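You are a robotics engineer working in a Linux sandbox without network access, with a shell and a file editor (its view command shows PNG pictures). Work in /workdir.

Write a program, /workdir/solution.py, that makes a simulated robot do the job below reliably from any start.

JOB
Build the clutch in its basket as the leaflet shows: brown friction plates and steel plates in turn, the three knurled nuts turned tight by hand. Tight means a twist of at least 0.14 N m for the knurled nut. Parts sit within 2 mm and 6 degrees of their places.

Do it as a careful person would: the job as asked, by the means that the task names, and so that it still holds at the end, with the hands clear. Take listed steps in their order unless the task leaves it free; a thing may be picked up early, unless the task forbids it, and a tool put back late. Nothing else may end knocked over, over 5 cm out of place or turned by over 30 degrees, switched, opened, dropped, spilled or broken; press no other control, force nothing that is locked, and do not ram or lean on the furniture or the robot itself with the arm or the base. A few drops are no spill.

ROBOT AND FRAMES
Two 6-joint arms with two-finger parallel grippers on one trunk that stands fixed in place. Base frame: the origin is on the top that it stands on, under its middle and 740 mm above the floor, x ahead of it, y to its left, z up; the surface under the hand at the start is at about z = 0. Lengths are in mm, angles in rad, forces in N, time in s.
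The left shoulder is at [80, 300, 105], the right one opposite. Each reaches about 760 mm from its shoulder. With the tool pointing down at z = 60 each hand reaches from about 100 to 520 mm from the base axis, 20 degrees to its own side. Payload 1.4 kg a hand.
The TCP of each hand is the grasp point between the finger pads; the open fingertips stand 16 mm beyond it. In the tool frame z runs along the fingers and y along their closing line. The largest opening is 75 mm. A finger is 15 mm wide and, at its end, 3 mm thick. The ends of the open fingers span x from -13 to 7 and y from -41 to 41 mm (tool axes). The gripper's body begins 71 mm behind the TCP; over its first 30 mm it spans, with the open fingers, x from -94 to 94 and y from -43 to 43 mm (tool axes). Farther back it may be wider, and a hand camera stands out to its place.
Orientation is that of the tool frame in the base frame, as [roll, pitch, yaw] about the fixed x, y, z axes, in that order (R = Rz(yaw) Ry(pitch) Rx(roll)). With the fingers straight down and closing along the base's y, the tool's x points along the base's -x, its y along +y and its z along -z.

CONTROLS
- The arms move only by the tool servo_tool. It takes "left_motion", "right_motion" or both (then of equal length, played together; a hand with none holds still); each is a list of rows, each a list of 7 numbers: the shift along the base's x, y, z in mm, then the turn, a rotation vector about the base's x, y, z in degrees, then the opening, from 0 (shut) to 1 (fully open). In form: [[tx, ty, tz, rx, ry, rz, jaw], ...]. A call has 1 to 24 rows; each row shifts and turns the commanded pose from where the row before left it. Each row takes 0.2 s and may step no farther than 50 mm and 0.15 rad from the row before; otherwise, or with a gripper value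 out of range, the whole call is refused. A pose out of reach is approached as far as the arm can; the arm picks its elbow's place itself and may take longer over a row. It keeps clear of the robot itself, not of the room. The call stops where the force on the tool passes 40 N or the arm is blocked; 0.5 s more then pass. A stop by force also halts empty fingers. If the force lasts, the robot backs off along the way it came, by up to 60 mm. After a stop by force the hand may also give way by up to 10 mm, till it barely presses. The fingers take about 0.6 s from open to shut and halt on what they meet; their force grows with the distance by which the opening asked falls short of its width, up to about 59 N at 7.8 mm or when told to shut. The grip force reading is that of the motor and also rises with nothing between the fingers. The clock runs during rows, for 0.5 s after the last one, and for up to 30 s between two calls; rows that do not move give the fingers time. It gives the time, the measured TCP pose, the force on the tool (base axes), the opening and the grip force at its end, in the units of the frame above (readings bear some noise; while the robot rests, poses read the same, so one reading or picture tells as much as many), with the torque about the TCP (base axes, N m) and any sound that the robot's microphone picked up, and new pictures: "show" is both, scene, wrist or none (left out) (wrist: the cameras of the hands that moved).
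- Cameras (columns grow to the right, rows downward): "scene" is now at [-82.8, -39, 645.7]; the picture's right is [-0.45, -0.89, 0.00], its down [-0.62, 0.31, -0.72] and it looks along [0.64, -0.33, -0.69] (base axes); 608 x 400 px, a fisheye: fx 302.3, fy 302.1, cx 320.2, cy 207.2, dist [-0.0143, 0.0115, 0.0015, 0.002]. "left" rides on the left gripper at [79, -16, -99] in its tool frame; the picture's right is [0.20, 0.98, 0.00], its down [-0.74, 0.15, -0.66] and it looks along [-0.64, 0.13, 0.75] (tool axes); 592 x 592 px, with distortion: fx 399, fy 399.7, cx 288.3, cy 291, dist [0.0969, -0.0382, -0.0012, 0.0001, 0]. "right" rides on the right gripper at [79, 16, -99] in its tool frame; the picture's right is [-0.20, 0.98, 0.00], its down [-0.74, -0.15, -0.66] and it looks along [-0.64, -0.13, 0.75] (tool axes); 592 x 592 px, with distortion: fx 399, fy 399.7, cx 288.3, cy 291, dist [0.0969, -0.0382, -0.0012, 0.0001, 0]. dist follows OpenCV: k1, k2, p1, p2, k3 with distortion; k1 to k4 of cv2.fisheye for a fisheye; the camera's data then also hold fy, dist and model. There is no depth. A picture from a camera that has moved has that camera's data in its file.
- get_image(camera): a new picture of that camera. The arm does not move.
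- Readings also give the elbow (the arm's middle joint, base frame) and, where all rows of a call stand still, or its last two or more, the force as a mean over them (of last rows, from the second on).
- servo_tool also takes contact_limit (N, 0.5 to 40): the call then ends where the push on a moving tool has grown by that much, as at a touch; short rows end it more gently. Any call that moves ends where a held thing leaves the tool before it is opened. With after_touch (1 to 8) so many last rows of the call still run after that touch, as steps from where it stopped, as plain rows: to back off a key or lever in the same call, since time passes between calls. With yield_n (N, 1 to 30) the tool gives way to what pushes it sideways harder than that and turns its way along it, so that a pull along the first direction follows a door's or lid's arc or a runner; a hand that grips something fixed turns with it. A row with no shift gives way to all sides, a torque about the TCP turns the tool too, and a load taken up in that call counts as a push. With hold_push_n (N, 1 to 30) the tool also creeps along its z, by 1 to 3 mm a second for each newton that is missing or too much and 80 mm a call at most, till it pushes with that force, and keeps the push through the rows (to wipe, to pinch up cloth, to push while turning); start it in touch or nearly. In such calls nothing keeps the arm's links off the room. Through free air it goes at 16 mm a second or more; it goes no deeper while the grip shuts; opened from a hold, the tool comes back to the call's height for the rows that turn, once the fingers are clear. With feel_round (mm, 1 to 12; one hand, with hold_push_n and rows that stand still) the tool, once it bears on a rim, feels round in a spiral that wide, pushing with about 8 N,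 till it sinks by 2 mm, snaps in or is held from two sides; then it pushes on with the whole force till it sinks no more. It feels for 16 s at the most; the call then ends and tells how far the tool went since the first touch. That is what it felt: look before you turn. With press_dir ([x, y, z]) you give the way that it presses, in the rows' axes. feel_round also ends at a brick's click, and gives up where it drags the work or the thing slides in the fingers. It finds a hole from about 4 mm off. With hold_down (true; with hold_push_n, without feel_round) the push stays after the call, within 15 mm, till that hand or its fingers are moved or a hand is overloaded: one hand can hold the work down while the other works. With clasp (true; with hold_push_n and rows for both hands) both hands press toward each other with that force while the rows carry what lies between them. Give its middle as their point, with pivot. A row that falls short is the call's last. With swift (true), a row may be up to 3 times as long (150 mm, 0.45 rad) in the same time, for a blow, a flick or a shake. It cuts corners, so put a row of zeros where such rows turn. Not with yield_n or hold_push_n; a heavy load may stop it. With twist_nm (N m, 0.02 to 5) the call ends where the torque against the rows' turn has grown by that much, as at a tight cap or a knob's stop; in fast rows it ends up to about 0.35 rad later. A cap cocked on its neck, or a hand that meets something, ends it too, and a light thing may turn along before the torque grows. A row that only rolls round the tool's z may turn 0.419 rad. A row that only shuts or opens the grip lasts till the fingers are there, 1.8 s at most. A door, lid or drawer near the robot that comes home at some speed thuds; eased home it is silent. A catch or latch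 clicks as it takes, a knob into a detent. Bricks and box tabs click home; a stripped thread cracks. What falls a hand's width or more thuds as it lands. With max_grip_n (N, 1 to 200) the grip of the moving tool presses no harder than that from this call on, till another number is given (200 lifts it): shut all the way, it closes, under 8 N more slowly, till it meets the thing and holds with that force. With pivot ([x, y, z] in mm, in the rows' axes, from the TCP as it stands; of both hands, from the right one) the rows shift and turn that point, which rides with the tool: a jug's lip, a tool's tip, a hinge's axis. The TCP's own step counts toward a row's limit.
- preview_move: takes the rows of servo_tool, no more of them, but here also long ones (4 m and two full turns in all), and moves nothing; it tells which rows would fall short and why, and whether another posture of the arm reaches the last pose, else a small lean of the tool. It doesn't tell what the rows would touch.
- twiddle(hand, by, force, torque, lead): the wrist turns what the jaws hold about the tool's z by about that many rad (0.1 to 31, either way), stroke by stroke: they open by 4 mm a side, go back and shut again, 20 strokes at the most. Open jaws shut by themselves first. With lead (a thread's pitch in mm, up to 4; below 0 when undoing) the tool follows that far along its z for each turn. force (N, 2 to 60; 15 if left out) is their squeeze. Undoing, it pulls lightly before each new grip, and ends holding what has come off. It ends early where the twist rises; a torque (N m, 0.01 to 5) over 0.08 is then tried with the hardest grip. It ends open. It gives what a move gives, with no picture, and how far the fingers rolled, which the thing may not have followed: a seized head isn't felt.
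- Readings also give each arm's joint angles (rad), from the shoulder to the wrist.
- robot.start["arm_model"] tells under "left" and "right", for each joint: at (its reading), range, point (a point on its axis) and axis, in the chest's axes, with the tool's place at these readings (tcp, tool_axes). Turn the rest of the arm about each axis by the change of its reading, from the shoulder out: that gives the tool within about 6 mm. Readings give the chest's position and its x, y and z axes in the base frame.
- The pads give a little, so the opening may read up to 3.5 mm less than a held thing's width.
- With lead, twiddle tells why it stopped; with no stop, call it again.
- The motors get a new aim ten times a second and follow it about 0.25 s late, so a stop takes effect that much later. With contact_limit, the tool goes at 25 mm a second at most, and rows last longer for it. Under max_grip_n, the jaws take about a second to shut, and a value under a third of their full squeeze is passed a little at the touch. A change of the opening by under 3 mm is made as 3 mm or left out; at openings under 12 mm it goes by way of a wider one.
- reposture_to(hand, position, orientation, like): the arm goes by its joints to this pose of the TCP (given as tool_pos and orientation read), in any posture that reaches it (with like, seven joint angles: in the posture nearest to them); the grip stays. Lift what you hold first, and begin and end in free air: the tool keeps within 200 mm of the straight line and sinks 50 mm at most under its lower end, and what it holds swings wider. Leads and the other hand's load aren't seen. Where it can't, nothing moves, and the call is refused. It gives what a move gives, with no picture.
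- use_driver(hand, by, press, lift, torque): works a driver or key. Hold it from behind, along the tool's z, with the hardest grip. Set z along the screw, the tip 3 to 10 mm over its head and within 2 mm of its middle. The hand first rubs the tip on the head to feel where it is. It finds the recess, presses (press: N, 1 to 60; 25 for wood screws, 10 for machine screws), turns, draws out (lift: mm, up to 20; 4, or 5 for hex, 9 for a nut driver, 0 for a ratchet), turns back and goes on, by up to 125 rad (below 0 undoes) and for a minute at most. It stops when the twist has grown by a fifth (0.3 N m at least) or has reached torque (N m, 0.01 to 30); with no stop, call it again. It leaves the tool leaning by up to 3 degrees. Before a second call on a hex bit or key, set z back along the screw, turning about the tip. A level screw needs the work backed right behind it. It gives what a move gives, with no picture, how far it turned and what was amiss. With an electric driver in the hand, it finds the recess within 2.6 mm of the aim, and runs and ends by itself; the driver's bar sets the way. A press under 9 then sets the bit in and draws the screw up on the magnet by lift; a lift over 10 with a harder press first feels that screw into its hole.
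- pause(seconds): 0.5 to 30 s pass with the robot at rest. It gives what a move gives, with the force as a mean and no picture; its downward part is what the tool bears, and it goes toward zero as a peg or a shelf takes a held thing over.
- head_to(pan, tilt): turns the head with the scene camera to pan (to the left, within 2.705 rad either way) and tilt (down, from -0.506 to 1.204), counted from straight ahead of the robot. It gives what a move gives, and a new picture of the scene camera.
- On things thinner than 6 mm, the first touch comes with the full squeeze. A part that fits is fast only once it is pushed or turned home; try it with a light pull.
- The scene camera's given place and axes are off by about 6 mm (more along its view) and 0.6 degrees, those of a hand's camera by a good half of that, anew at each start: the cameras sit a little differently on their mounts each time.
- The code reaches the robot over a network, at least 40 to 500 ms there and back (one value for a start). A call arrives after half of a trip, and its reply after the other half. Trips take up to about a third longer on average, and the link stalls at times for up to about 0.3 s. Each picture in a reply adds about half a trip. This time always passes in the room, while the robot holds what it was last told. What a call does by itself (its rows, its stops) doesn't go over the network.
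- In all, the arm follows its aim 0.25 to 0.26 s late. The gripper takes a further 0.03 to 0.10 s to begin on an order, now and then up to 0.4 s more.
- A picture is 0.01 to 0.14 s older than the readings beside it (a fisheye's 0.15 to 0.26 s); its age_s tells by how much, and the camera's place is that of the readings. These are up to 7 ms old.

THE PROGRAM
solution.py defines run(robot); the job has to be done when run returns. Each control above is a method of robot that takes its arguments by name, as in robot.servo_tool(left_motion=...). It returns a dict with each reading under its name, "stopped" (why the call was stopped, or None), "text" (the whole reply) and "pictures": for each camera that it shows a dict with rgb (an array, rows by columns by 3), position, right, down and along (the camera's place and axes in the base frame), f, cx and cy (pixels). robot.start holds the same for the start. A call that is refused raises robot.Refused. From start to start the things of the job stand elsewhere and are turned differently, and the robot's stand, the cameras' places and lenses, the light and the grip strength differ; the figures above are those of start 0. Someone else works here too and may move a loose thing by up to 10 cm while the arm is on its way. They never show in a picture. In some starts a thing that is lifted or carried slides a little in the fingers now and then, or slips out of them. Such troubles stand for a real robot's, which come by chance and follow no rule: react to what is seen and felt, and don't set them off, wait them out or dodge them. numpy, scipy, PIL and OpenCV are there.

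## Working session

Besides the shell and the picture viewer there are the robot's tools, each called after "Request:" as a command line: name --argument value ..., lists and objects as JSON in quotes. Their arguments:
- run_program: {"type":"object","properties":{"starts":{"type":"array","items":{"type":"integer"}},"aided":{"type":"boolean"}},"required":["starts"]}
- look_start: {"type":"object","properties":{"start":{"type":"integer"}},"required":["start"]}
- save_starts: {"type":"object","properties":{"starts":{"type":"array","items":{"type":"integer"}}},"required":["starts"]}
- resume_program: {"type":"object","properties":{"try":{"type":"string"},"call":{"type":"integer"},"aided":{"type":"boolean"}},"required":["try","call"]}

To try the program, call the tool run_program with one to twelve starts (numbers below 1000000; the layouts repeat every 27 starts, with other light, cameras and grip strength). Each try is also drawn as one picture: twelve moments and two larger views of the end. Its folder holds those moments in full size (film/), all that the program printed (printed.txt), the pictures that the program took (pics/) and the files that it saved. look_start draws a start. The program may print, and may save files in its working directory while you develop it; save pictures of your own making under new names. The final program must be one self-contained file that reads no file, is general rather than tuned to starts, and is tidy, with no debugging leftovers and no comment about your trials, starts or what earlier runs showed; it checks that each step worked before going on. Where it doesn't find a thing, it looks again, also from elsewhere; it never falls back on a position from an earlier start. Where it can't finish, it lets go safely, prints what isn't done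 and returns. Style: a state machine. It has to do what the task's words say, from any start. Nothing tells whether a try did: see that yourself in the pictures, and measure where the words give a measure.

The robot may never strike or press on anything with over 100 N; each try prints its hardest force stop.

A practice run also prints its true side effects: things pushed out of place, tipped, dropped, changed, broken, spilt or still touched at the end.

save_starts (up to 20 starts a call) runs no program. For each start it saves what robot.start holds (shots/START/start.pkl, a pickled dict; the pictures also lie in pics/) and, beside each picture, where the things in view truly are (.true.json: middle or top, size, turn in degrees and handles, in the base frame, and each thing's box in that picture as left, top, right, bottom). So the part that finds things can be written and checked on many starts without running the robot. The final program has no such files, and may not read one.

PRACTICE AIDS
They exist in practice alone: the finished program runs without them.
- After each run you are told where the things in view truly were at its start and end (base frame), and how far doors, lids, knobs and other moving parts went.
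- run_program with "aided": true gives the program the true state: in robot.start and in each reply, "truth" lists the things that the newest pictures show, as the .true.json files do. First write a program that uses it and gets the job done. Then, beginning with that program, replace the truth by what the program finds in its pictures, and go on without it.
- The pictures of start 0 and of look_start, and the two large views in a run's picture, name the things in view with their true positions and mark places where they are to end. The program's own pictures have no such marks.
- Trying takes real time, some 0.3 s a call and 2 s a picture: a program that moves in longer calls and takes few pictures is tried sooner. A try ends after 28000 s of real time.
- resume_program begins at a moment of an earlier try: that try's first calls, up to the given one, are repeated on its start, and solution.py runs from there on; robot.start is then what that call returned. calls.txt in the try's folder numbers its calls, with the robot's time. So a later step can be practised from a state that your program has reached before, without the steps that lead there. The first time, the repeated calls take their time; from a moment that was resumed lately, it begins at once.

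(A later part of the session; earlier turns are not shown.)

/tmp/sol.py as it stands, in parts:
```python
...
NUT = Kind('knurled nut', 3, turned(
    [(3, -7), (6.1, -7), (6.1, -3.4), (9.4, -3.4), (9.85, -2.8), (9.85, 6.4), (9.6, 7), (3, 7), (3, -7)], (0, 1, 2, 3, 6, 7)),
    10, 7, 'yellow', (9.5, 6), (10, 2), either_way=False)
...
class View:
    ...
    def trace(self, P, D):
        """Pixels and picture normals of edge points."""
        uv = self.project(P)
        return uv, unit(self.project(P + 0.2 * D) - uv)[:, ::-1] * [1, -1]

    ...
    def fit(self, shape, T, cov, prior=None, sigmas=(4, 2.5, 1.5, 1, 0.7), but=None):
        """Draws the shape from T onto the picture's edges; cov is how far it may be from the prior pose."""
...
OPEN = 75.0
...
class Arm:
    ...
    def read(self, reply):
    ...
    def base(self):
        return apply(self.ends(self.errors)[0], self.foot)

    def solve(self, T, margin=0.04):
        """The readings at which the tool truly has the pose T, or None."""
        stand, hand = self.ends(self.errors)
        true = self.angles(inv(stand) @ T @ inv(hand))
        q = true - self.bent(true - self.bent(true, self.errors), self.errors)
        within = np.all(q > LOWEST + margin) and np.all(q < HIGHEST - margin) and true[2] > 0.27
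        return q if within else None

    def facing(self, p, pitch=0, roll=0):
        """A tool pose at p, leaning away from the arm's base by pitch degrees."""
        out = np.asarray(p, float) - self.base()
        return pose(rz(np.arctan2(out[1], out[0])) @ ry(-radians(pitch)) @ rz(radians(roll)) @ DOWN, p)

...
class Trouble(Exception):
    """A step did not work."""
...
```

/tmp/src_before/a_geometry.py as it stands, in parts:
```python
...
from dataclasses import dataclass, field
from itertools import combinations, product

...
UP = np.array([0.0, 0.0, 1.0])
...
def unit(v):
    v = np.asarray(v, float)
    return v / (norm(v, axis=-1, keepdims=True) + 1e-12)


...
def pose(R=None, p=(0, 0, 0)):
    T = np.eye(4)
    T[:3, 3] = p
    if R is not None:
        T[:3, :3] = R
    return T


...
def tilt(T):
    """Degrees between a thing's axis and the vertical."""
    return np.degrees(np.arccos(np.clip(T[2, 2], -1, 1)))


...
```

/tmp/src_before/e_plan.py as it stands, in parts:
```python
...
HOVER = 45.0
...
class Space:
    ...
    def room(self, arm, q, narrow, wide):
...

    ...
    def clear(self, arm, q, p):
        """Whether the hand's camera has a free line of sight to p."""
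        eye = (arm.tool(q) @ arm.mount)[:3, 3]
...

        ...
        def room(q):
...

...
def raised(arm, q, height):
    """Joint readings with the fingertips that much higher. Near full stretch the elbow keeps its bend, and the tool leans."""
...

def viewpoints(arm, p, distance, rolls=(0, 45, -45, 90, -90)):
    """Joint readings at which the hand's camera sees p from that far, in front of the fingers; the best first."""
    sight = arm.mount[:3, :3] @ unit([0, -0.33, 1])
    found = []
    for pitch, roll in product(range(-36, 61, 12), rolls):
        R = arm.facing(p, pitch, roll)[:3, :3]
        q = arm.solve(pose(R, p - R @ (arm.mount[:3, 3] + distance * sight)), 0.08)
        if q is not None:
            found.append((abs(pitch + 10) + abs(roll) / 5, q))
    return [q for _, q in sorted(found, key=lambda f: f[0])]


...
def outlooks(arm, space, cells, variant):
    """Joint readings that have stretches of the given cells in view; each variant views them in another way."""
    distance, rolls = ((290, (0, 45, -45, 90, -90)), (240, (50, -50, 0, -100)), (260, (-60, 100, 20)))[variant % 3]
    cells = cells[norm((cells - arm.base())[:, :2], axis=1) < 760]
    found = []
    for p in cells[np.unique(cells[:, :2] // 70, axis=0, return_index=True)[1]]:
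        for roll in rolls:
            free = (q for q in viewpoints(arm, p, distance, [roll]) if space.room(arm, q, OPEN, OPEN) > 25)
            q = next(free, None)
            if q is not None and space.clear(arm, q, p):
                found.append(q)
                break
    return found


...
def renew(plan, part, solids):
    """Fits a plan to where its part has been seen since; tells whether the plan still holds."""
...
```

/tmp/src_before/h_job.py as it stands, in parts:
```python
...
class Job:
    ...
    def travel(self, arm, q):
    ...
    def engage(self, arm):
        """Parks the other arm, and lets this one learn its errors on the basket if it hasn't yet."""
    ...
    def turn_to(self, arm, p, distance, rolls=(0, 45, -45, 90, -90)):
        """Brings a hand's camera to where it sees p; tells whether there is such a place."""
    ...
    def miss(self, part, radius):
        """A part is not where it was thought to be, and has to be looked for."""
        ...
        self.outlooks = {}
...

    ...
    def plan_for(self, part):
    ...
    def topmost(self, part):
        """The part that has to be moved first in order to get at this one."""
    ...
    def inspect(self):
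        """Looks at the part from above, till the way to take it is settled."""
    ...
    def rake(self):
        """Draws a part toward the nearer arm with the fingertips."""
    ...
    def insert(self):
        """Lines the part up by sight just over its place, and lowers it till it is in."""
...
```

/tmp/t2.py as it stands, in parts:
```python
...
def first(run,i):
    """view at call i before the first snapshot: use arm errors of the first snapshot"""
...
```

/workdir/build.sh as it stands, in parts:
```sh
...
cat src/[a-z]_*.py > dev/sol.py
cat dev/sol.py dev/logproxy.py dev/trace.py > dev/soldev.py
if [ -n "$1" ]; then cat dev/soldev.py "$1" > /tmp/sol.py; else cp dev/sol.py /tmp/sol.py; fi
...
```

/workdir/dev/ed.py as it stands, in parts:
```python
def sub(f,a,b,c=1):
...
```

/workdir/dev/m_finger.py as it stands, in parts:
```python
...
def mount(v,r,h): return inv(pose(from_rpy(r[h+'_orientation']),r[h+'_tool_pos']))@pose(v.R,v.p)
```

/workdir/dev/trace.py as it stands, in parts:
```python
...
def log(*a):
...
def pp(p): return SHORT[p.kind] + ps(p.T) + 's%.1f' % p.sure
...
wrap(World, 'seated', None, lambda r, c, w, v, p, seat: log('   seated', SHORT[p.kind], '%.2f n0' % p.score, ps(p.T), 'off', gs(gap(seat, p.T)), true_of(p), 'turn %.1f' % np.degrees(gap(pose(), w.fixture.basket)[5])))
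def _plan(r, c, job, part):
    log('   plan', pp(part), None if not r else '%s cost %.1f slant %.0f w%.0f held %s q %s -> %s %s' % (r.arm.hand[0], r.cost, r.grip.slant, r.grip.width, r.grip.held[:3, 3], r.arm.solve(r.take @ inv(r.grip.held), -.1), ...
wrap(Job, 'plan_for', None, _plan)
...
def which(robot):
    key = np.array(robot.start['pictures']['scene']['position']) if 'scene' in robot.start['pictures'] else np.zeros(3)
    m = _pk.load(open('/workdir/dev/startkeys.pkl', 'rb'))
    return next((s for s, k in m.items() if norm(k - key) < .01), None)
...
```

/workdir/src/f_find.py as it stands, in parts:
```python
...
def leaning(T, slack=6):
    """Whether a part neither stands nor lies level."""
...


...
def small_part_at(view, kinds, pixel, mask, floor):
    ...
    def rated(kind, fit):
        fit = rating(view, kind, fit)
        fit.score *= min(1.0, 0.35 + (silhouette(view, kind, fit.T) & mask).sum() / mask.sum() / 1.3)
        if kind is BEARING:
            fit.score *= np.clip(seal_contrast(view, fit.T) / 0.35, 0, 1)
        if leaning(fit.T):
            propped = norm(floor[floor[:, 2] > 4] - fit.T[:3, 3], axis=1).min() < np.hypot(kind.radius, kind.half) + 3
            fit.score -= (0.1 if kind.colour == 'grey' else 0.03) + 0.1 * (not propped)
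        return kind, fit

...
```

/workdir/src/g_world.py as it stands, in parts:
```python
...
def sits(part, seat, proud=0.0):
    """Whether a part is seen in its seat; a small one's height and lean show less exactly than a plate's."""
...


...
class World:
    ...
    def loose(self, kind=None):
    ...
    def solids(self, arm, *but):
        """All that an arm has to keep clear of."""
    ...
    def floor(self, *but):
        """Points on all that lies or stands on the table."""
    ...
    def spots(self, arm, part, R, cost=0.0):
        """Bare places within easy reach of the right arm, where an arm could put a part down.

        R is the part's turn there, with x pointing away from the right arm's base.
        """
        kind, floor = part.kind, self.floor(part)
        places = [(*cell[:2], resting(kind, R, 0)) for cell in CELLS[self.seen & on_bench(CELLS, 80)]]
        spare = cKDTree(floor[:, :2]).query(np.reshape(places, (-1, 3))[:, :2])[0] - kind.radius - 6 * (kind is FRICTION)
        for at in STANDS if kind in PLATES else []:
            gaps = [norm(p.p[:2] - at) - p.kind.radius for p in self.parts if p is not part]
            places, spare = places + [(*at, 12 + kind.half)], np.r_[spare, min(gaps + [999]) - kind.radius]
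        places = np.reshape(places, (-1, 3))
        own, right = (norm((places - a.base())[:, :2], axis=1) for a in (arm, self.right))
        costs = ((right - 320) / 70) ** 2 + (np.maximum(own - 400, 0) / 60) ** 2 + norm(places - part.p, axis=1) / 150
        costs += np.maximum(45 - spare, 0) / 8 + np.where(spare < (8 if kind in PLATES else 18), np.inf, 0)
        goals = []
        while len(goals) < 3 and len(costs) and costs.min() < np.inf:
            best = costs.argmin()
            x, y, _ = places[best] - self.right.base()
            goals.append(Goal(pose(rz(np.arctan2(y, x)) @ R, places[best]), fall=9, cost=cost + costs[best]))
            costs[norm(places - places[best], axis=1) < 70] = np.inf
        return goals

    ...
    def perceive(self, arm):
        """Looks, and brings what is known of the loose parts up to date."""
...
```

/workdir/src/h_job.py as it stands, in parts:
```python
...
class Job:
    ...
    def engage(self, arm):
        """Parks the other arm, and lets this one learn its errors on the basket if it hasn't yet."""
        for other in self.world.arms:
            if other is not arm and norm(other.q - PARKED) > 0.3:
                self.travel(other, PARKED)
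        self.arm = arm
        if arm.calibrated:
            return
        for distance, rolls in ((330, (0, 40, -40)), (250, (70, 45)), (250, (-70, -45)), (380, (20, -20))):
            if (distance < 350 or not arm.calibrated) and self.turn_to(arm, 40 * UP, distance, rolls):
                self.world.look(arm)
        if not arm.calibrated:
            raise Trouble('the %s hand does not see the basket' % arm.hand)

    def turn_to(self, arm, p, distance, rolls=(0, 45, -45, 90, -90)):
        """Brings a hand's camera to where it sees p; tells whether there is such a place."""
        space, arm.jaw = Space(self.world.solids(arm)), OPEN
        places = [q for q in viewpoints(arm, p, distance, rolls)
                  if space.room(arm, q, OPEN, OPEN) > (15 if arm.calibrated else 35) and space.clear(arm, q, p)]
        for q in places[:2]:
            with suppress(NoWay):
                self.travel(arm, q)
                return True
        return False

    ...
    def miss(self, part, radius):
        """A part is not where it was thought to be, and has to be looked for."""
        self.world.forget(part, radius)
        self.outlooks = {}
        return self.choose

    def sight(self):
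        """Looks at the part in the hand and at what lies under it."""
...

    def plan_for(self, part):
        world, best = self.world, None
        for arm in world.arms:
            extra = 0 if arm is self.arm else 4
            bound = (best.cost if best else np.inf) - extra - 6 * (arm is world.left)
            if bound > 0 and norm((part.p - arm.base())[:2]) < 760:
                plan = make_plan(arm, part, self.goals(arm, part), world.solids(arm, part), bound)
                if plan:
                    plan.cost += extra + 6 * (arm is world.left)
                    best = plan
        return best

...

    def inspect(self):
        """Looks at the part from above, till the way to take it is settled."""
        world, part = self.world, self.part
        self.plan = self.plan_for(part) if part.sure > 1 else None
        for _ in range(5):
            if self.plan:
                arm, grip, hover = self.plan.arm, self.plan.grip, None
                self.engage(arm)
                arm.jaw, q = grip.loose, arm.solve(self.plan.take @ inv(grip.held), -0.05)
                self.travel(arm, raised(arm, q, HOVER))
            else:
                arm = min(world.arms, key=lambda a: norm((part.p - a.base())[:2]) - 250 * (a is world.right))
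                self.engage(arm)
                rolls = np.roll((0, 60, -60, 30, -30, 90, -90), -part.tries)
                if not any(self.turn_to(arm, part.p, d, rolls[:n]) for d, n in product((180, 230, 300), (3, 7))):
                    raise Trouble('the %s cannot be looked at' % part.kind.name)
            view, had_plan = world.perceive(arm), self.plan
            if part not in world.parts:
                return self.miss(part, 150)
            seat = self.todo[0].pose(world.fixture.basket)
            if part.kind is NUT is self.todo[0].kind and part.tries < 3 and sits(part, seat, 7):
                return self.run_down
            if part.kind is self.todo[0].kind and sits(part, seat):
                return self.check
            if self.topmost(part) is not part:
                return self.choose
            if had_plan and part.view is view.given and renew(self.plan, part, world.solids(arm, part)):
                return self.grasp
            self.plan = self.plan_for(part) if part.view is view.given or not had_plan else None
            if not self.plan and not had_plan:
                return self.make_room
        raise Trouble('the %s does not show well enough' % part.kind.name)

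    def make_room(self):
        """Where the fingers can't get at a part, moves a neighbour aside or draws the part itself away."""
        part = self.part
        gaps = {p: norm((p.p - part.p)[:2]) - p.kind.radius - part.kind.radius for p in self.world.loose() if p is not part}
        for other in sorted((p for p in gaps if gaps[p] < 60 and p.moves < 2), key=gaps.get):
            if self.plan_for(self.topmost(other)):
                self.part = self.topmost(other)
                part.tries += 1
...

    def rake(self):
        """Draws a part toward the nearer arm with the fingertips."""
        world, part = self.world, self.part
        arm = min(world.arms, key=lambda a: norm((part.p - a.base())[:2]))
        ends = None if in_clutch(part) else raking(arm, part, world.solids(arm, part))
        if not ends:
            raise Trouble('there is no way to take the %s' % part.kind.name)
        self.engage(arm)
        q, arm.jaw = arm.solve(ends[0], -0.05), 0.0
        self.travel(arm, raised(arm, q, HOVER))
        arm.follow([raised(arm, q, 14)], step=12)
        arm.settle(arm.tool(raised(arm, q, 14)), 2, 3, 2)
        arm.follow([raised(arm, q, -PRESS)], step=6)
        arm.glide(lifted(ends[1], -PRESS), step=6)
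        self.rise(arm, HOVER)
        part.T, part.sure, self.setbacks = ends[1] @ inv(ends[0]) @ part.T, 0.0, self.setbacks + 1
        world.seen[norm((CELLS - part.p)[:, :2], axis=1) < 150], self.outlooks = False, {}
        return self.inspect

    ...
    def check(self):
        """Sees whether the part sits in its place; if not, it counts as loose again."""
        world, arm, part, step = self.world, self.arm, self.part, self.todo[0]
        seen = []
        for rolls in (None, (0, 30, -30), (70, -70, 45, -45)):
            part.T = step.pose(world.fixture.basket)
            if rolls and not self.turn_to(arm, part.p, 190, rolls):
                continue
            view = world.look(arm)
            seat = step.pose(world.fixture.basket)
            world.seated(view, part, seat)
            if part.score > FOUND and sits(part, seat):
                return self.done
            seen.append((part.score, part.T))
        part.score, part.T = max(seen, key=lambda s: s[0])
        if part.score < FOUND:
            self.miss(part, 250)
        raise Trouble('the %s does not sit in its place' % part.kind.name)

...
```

```bash
cd /workdir && cat > /tmp/e.py <<'E'
import sys; sys.path.insert(0,'/workdir/dev')
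from ed import sub
sub('src/f_find.py','''        if leaning(fit.T):
            propped = norm(floor[floor[:, 2] > 4] - fit.T[:3, 3], axis=1).min() < np.hypot(kind.radius, kind.half) + 3
            fit.score -= (0.1 if kind.colour == 'grey' else 0.03) + 0.1 * (not propped)
''','''        propped = norm(floor[floor[:, 2] > 4] - fit.T[:3, 3], axis=1).min() < np.hypot(kind.radius, kind.half) + 3
        fit.score -= 0.03 * (tilt(fit.T) % 174 > 6) + leaning(fit.T) * (0.07 * (kind.colour == 'grey') + 0.1 * (not propped))
''')
sub('src/e_plan.py','''def viewpoints(arm, p, distance, rolls=(0, 45, -45, 90, -90)):
    """Joint readings at which the hand's camera sees p from that far, in front of the fingers; the best first."""
    sight = arm.mount[:3, :3] @ unit([0, -0.33, 1])
    found = []
    for pitch, roll in product(range(-36, 61, 12), rolls):
        R = arm.facing(p, pitch, roll)[:3, :3]
        q = arm.solve(pose(R, p - R @ (arm.mount[:3, 3] + distance * sight)), 0.08)
        if q is not None:
            found.append((abs(pitch + 10) + abs(roll) / 5, q))
    return [q for _, q in sorted(found, key=lambda f: f[0])]
''','''def viewpoints(arm, space, p, distances, rolls, margin):
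    """Joint readings at which the hand's camera sees p in front of the fingers; the near and steep ones first."""
    sight = arm.mount[:3, :3] @ unit([0, -0.33, 1])
    options = []
    for pitch, roll, distance in product(range(-36, 61, 12), rolls, distances):
        R = arm.facing(p, pitch, roll)[:3, :3]
        cost = abs(pitch + 10) + abs(roll) / 5 + distance / 2 + 150 * max((R @ sight)[2] + 0.7, 0)
        options.append((cost, pose(R, p - R @ (arm.mount[:3, 3] + distance * sight))))
    for _, tool in sorted(options, key=lambda o: o[0]):
        q = arm.solve(tool, 0.08)
        if q is not None and space.room(arm, q, OPEN, OPEN) > margin and space.clear(arm, q, p):
            yield q
''')
sub('src/e_plan.py','''    distance, rolls = ((290, (0, 45, -45, 90, -90)), (240, (50, -50, 0, -100)), (260, (-60, 100, 20)))[variant % 3]
    cells = cells[norm((cells - arm.base())[:, :2], axis=1) < 760]
    found = []
    for p in cells[np.unique(cells[:, :2] // 70, axis=0, return_index=True)[1]]:
        for roll in rolls:
            free = (q for q in viewpoints(arm, p, distance, [roll]) if space.room(arm, q, OPEN, OPEN) > 25)
            q = next(free, None)
            if q is not None and space.clear(arm, q, p):
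                found.append(q)
                break
    return found
''','''    distance, rolls = ((290, (0, 45, -45, 100, -100)), (240, (50, -50, 105, -105)), (260, (-75, 75, 20)))[variant % 3]
    cells = cells[norm((cells - arm.base())[:, :2], axis=1) < 780]
    places = cells[np.unique(cells[:, :2] // 70, axis=0, return_index=True)[1]]
    return [q for p in places for q in islice(viewpoints(arm, space, p, [distance], rolls, 25), 1)]
''')
sub('src/a_geometry.py','from itertools import combinations, product','from itertools import combinations, islice, product')
sub('src/h_job.py','''self.turn_to(arm, 40 * UP, distance, rolls):''','''self.turn_to(arm, 40 * UP, [distance], rolls):''')
sub('src/h_job.py','''    def turn_to(self, arm, p, distance, rolls=(0, 45, -45, 90, -90)):''','''    def turn_to(self, arm, p, distances, rolls):''')
sub('src/h_job.py','''        places = [q for q in viewpoints(arm, p, distance, rolls)
                  if space.room(arm, q, OPEN, OPEN) > (15 if arm.calibrated else 35) and space.clear(arm, q, p)]
        for q in places[:2]:''','''        for q in islice(viewpoints(arm, space, p, distances, rolls, 15 if arm.calibrated else 35), 2):''')
sub('src/h_job.py','''self.turn_to(arm, part.p, 190, rolls)''','''self.turn_to(arm, part.p, [190], rolls)''')
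sub('src/h_job.py','''        self.outlooks = {}
        return self.choose

    def sight''','''        self.outlooks, self.setbacks = {}, self.setbacks + 1
        return self.choose

    def sight''')
sub('src/h_job.py','''    def plan_for(self, part):
        world, best''','''    def plan_for(self, part, *ignored):
        world, best''')
sub('src/h_job.py','''world.solids(arm, part), bound)''','''world.solids(arm, part, *ignored), bound)''')
s=open('/workdir/src/h_job.py').read()
i=s.index('    def inspect(');j=s.index('    def rake(')
s=s[:i]+'''    def inspect(self):
        """Looks at the part from near by, till the way to take it is settled."""
        world, part, seen = self.world, self.part, []
        self.plan = self.plan_for(part) if part.sure > 1 else None
        while len(seen) < 6 and seen[-3:] != [False] * 3:
            if self.plan:
                arm, grip = self.plan.arm, self.plan.grip
                self.engage(arm)
                arm.jaw, q = grip.loose, arm.solve(self.plan.take @ inv(grip.held), -0.05)
                self.travel(arm, raised(arm, q, HOVER))
            else:
                arm = min(world.arms, key=lambda a: norm((part.p - a.base())[:2]) - 200 * (a is world.right))
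                self.engage(arm)
                sides = np.roll([(0, 60, -60, 110, -110), (30, 90, 105, -20, -45), (-30, -90, -105, 20, 45)], -part.tries - len(seen), 0)
                if not any(self.turn_to(arm, part.p, (180, 205, 235, 300), rolls) for rolls in sides):
                    raise Trouble('the %s cannot be looked at' % part.kind.name)
            view, had_plan = world.perceive(arm), self.plan
            seen.append(part.view is view.given)
            if part not in world.parts:
                break
            seat = self.todo[0].pose(world.fixture.basket)
            if part.kind is NUT is self.todo[0].kind and part.tries < 3 and sits(part, seat, 7):
                return self.run_down
            if part.kind is self.todo[0].kind and sits(part, seat):
                return self.check
            if self.topmost(part) is not part:
                return self.choose
            if had_plan and any(seen[-2:]) and renew(self.plan, part, world.solids(arm, part)):
                return self.grasp
            self.plan = self.plan_for(part) if seen[-1] else None
            if seen[-1] and not self.plan and not had_plan:
                return self.make_room
        if part in world.parts and any(seen):
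            raise Trouble('the %s does not show well enough' % part.kind.name)
        return self.miss(part, 150)

    def make_room(self):
        """Where the fingers can't get at a part, moves a neighbour aside or draws the part itself away."""
        part = self.part
        gaps = {p: norm((p.p - part.p)[:2]) - p.kind.radius - part.kind.radius for p in self.world.loose() if p is not part}
        near = sorted((p for p in gaps if gaps[p] < 60 and p.moves < 2), key=gaps.get)
        for k, other in enumerate(near):
            if (part.tries > 1 or self.plan_for(part, *near[:k + 1])) and self.plan_for(self.topmost(other)):
                self.part = self.topmost(other)
                part.tries += 1
                return self.inspect
        return self.rake

'''+s[j:]
open('/workdir/src/h_job.py','w').write(s)
sub('src/g_world.py','''        goals = []
        while len(goals)''','''        costs[norm((places - part.p)[:, :2], axis=1) < 45] = np.inf
        goals = []
        while len(goals)''')
sub('dev/trace.py','def _plan(r, c, job, part):','def _plan(r, c, job, part, *ign):')
sub('dev/trace.py',"log('   plan', pp(part),","log('   plan' + '-' * len(ign), pp(part),")
E
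python /tmp/e.py && ./build.sh dev/m_full.py && grep -n "viewpoints\|turn_to" src/*.py dev/dry.py dev/m_*.py | cut -c1-150; time python dev/dry.py 13 2>&1 | tail -8
```

```text
src/e_plan.py:182:def viewpoints(arm, space, p, distances, rolls, margin):
src/e_plan.py:209:    return [q for p in places for q in islice(viewpoints(arm, space, p, [distance], rolls, 25), 1)]
src/h_job.py:96:            if (distance < 350 or not arm.calibrated) and self.turn_to(arm, 40 * UP, [distance], rolls):
src/h_job.py:101:    def turn_to(self, arm, p, distances, rolls):
src/h_job.py:104:        for q in islice(viewpoints(arm, space, p, distances, rolls, 15 if arm.calibrated else 35), 2):
src/h_job.py:235:                if not any(self.turn_to(arm, part.p, (180, 205, 235, 300), rolls) for rolls in sides):
src/h_job.py:464:            if rolls and not self.turn_to(arm, part.p, [190], rolls):
    world.perceive(arm)
    ~~~~~~~~~~~~~~^^^^^
  File "/workdir/dev/soldev.py", line 2435, in g
    r = f(*a, **k)
  File "/workdir/dev/soldev.py", line 1826, in perceive
    self.discover(view, [part for part in sorted(self.loose(), key=lambda p: -p.p[2]) if self.revisit(view, part)])
    ~~~~~~~~~~~~~^^^^^^^^^^^^^^^^^^^^^^^^^^^^^^^^^^^^^^^^^^^^^^^^^^^^^^^^^^^^^^^^^^^^^^^^^^^^^^^^^^^^^^^^^^^^^^^^^^
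TypeError: dry.<locals>.discover() takes 2 positional arguments but 3 were given
real	0m5.473s
user	0m5.270s
sys	0m0.246s
```

```bash
cd /workdir && cat dev/dry.py
```

```text
"""Dry run: ideal kinematic robot, perception from a list of true parts."""
import sys,pickle,time; sys.path.insert(0,'/workdir/dev')
import soldev as S; from soldev import *
from lay import things,SH
KN={v:k for k,v in SHORT.items()}
class Fake:
    class Refused(Exception): pass
    def __init__(s,start):
        s.start=start;s.n=0;s.last=dict(start);s.T={};s.clock=0;s.pics=0
        for h in('left','right'):
            r,p,y=start[h+'_orientation'];s.T[h]=pose(rz(y)@ry(p)@rx(r),start[h+'_tool_pos'])
    def servo_tool(s,show=None,**kw):
        from scipy.spatial.transform import Rotation as Ro
        s.n+=1;r=dict(s.last);s.pics+=bool(show)
        for h in('left','right'):
            rows=kw.get(h+'_motion')
            if not rows: continue
            assert len(rows)<=24
            for row in rows:
                assert norm(row[:3])<=50 and norm(radians(row[3:6]))<=(.45 if kw.get('swift') else .15) and 0<=row[6]<=1,row
                s.T[h]=nudge(s.T[h],np.r_[row[:3],radians(row[3:6])])
            s.clock+=.2*len(rows)+.8
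            r[h+'_tool_pos']=s.T[h][:3,3];r[h+'_orientation']=Ro.from_matrix(s.T[h][:3,:3]).as_euler('xyz');w=row[6]*75
            pl=s.job.plan
            if pl and pl.arm.hand==h and abs(w-pl.grip.squeeze)<.1 and (s.job.world.load or abs(s.last[h+'_width']-pl.grip.loose)<.1 and len(rows)==1): w=pl.grip.width
            if kw.get('max_grip_n',200)<200 or kw.get('twist_nm'): w=19
            r[h+'_width']=w
        r['clock']=s.clock;r['stopped']='torque' if kw.get('twist_nm',0)>.205 else None;s.last=r;return r
    def twiddle(s,**kw): s.n+=1;return {**s.last,'stopped':'tight'}
def truth(n):
    try: return [(KN[k],T) for k,T in pickle.load(open('/workdir/dev/maps.pkl','rb'))[n]]
    except Exception: pass
    T=things(n);out=[]
    st=pickle.load(open(f'/workdir/shots/{n}/start.pkl','rb'));K=inv(find_fixture(View(st['pictures']['scene'])).T)
    for t in T:
        if t['name'] in SH: out.append((KN[SH[t['name']]],pose(None,[*apply(K,t['centre'])[:2],t['centre'][2]])))
    for k,ps_ in((RETAINER,[(135,y,22) for y in(115,165,215)]),(PIN,[(120,-20,10.25)]),(NUT,[(135,-y,17) for y in(115,165,215)])):
        for p in ps_[:k.count-sum(a is k for a,_ in out)]: out.append((k,pose(None,p)))
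    return out
def dry(n):
    st=pickle.load(open(f'/workdir/shots/{n}/start.pkl','rb'));rb=Fake(st);S._L.update(robot=rb,f=None,path=f'/tmp/dry{n}.txt',snap=False)
    hidden=[Part(k,T) for k,T in truth(n)]
    def look(w,arm):
        arm.play([],0,show='wrist');v=View(st['pictures'][arm.hand]);w.stage(v,arm);arm.calibrated=True;return v
    def revisit(w,v,p):
        if v.shows(apply(p.T,p.kind.shape.skin(4)),p).mean()>.4: p.sure=max(p.sure,v.scale(p.p));p.view=v.given
    def discover(w,v):
        for p in list(hidden):
            if norm(p.p-v.eye)<SIGHT and v.shows(apply(p.T,p.kind.shape.skin(4)),p).mean()>.6: hidden.remove(p);w.parts.append(p);p.sure=v.scale(p.p);p.view=v.given;p.score=.6
    World.look=look;World.revisit=revisit;World.discover=discover;World.weigh=lambda *a:True;World.seated=lambda w,v,p,s:(setattr(p,'T',s),setattr(p,'score',.6))
    def nh(j,h): j.part.T=j.todo[0].pose(pose(),max(h,92.8));return max(h,92.8)
    Job.nut_height=nh
    def wg(w,v,a):
        if _sys._getframe(2).f_code.co_name=='start_thread': w.load.T=lifted(w.load.T,-8)
        return True
    import sys as _sys
    World.weigh=wg
    job=rb.job=Job(rb);t=time.process_time();job.run();print(n,'todo',len(job.todo),'calls',rb.n,'pics',rb.pics,'clock %.0f cpu %.0f'%(rb.clock,time.process_time()-t),flush=True)
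if __name__=='__main__':
    for n in sys.argv[1:]: dry(int(n))
```

```bash
cd /workdir && sed -i 's/def discover(w,v):/def discover(w,v,d):/' dev/dry.py && (python dev/dry.py 13 2>&1 | tail -8 &) ; time python dev/dry.py 19 2>&1 | tail -8; sleep 5
```

```text
13 todo 0 calls 530 pics 141 clock 960 cpu 30
19 todo 0 calls 595 pics 155 clock 1060 cpu 58
real	0m53.600s
user	0m59.073s
sys	0m0.540s
```

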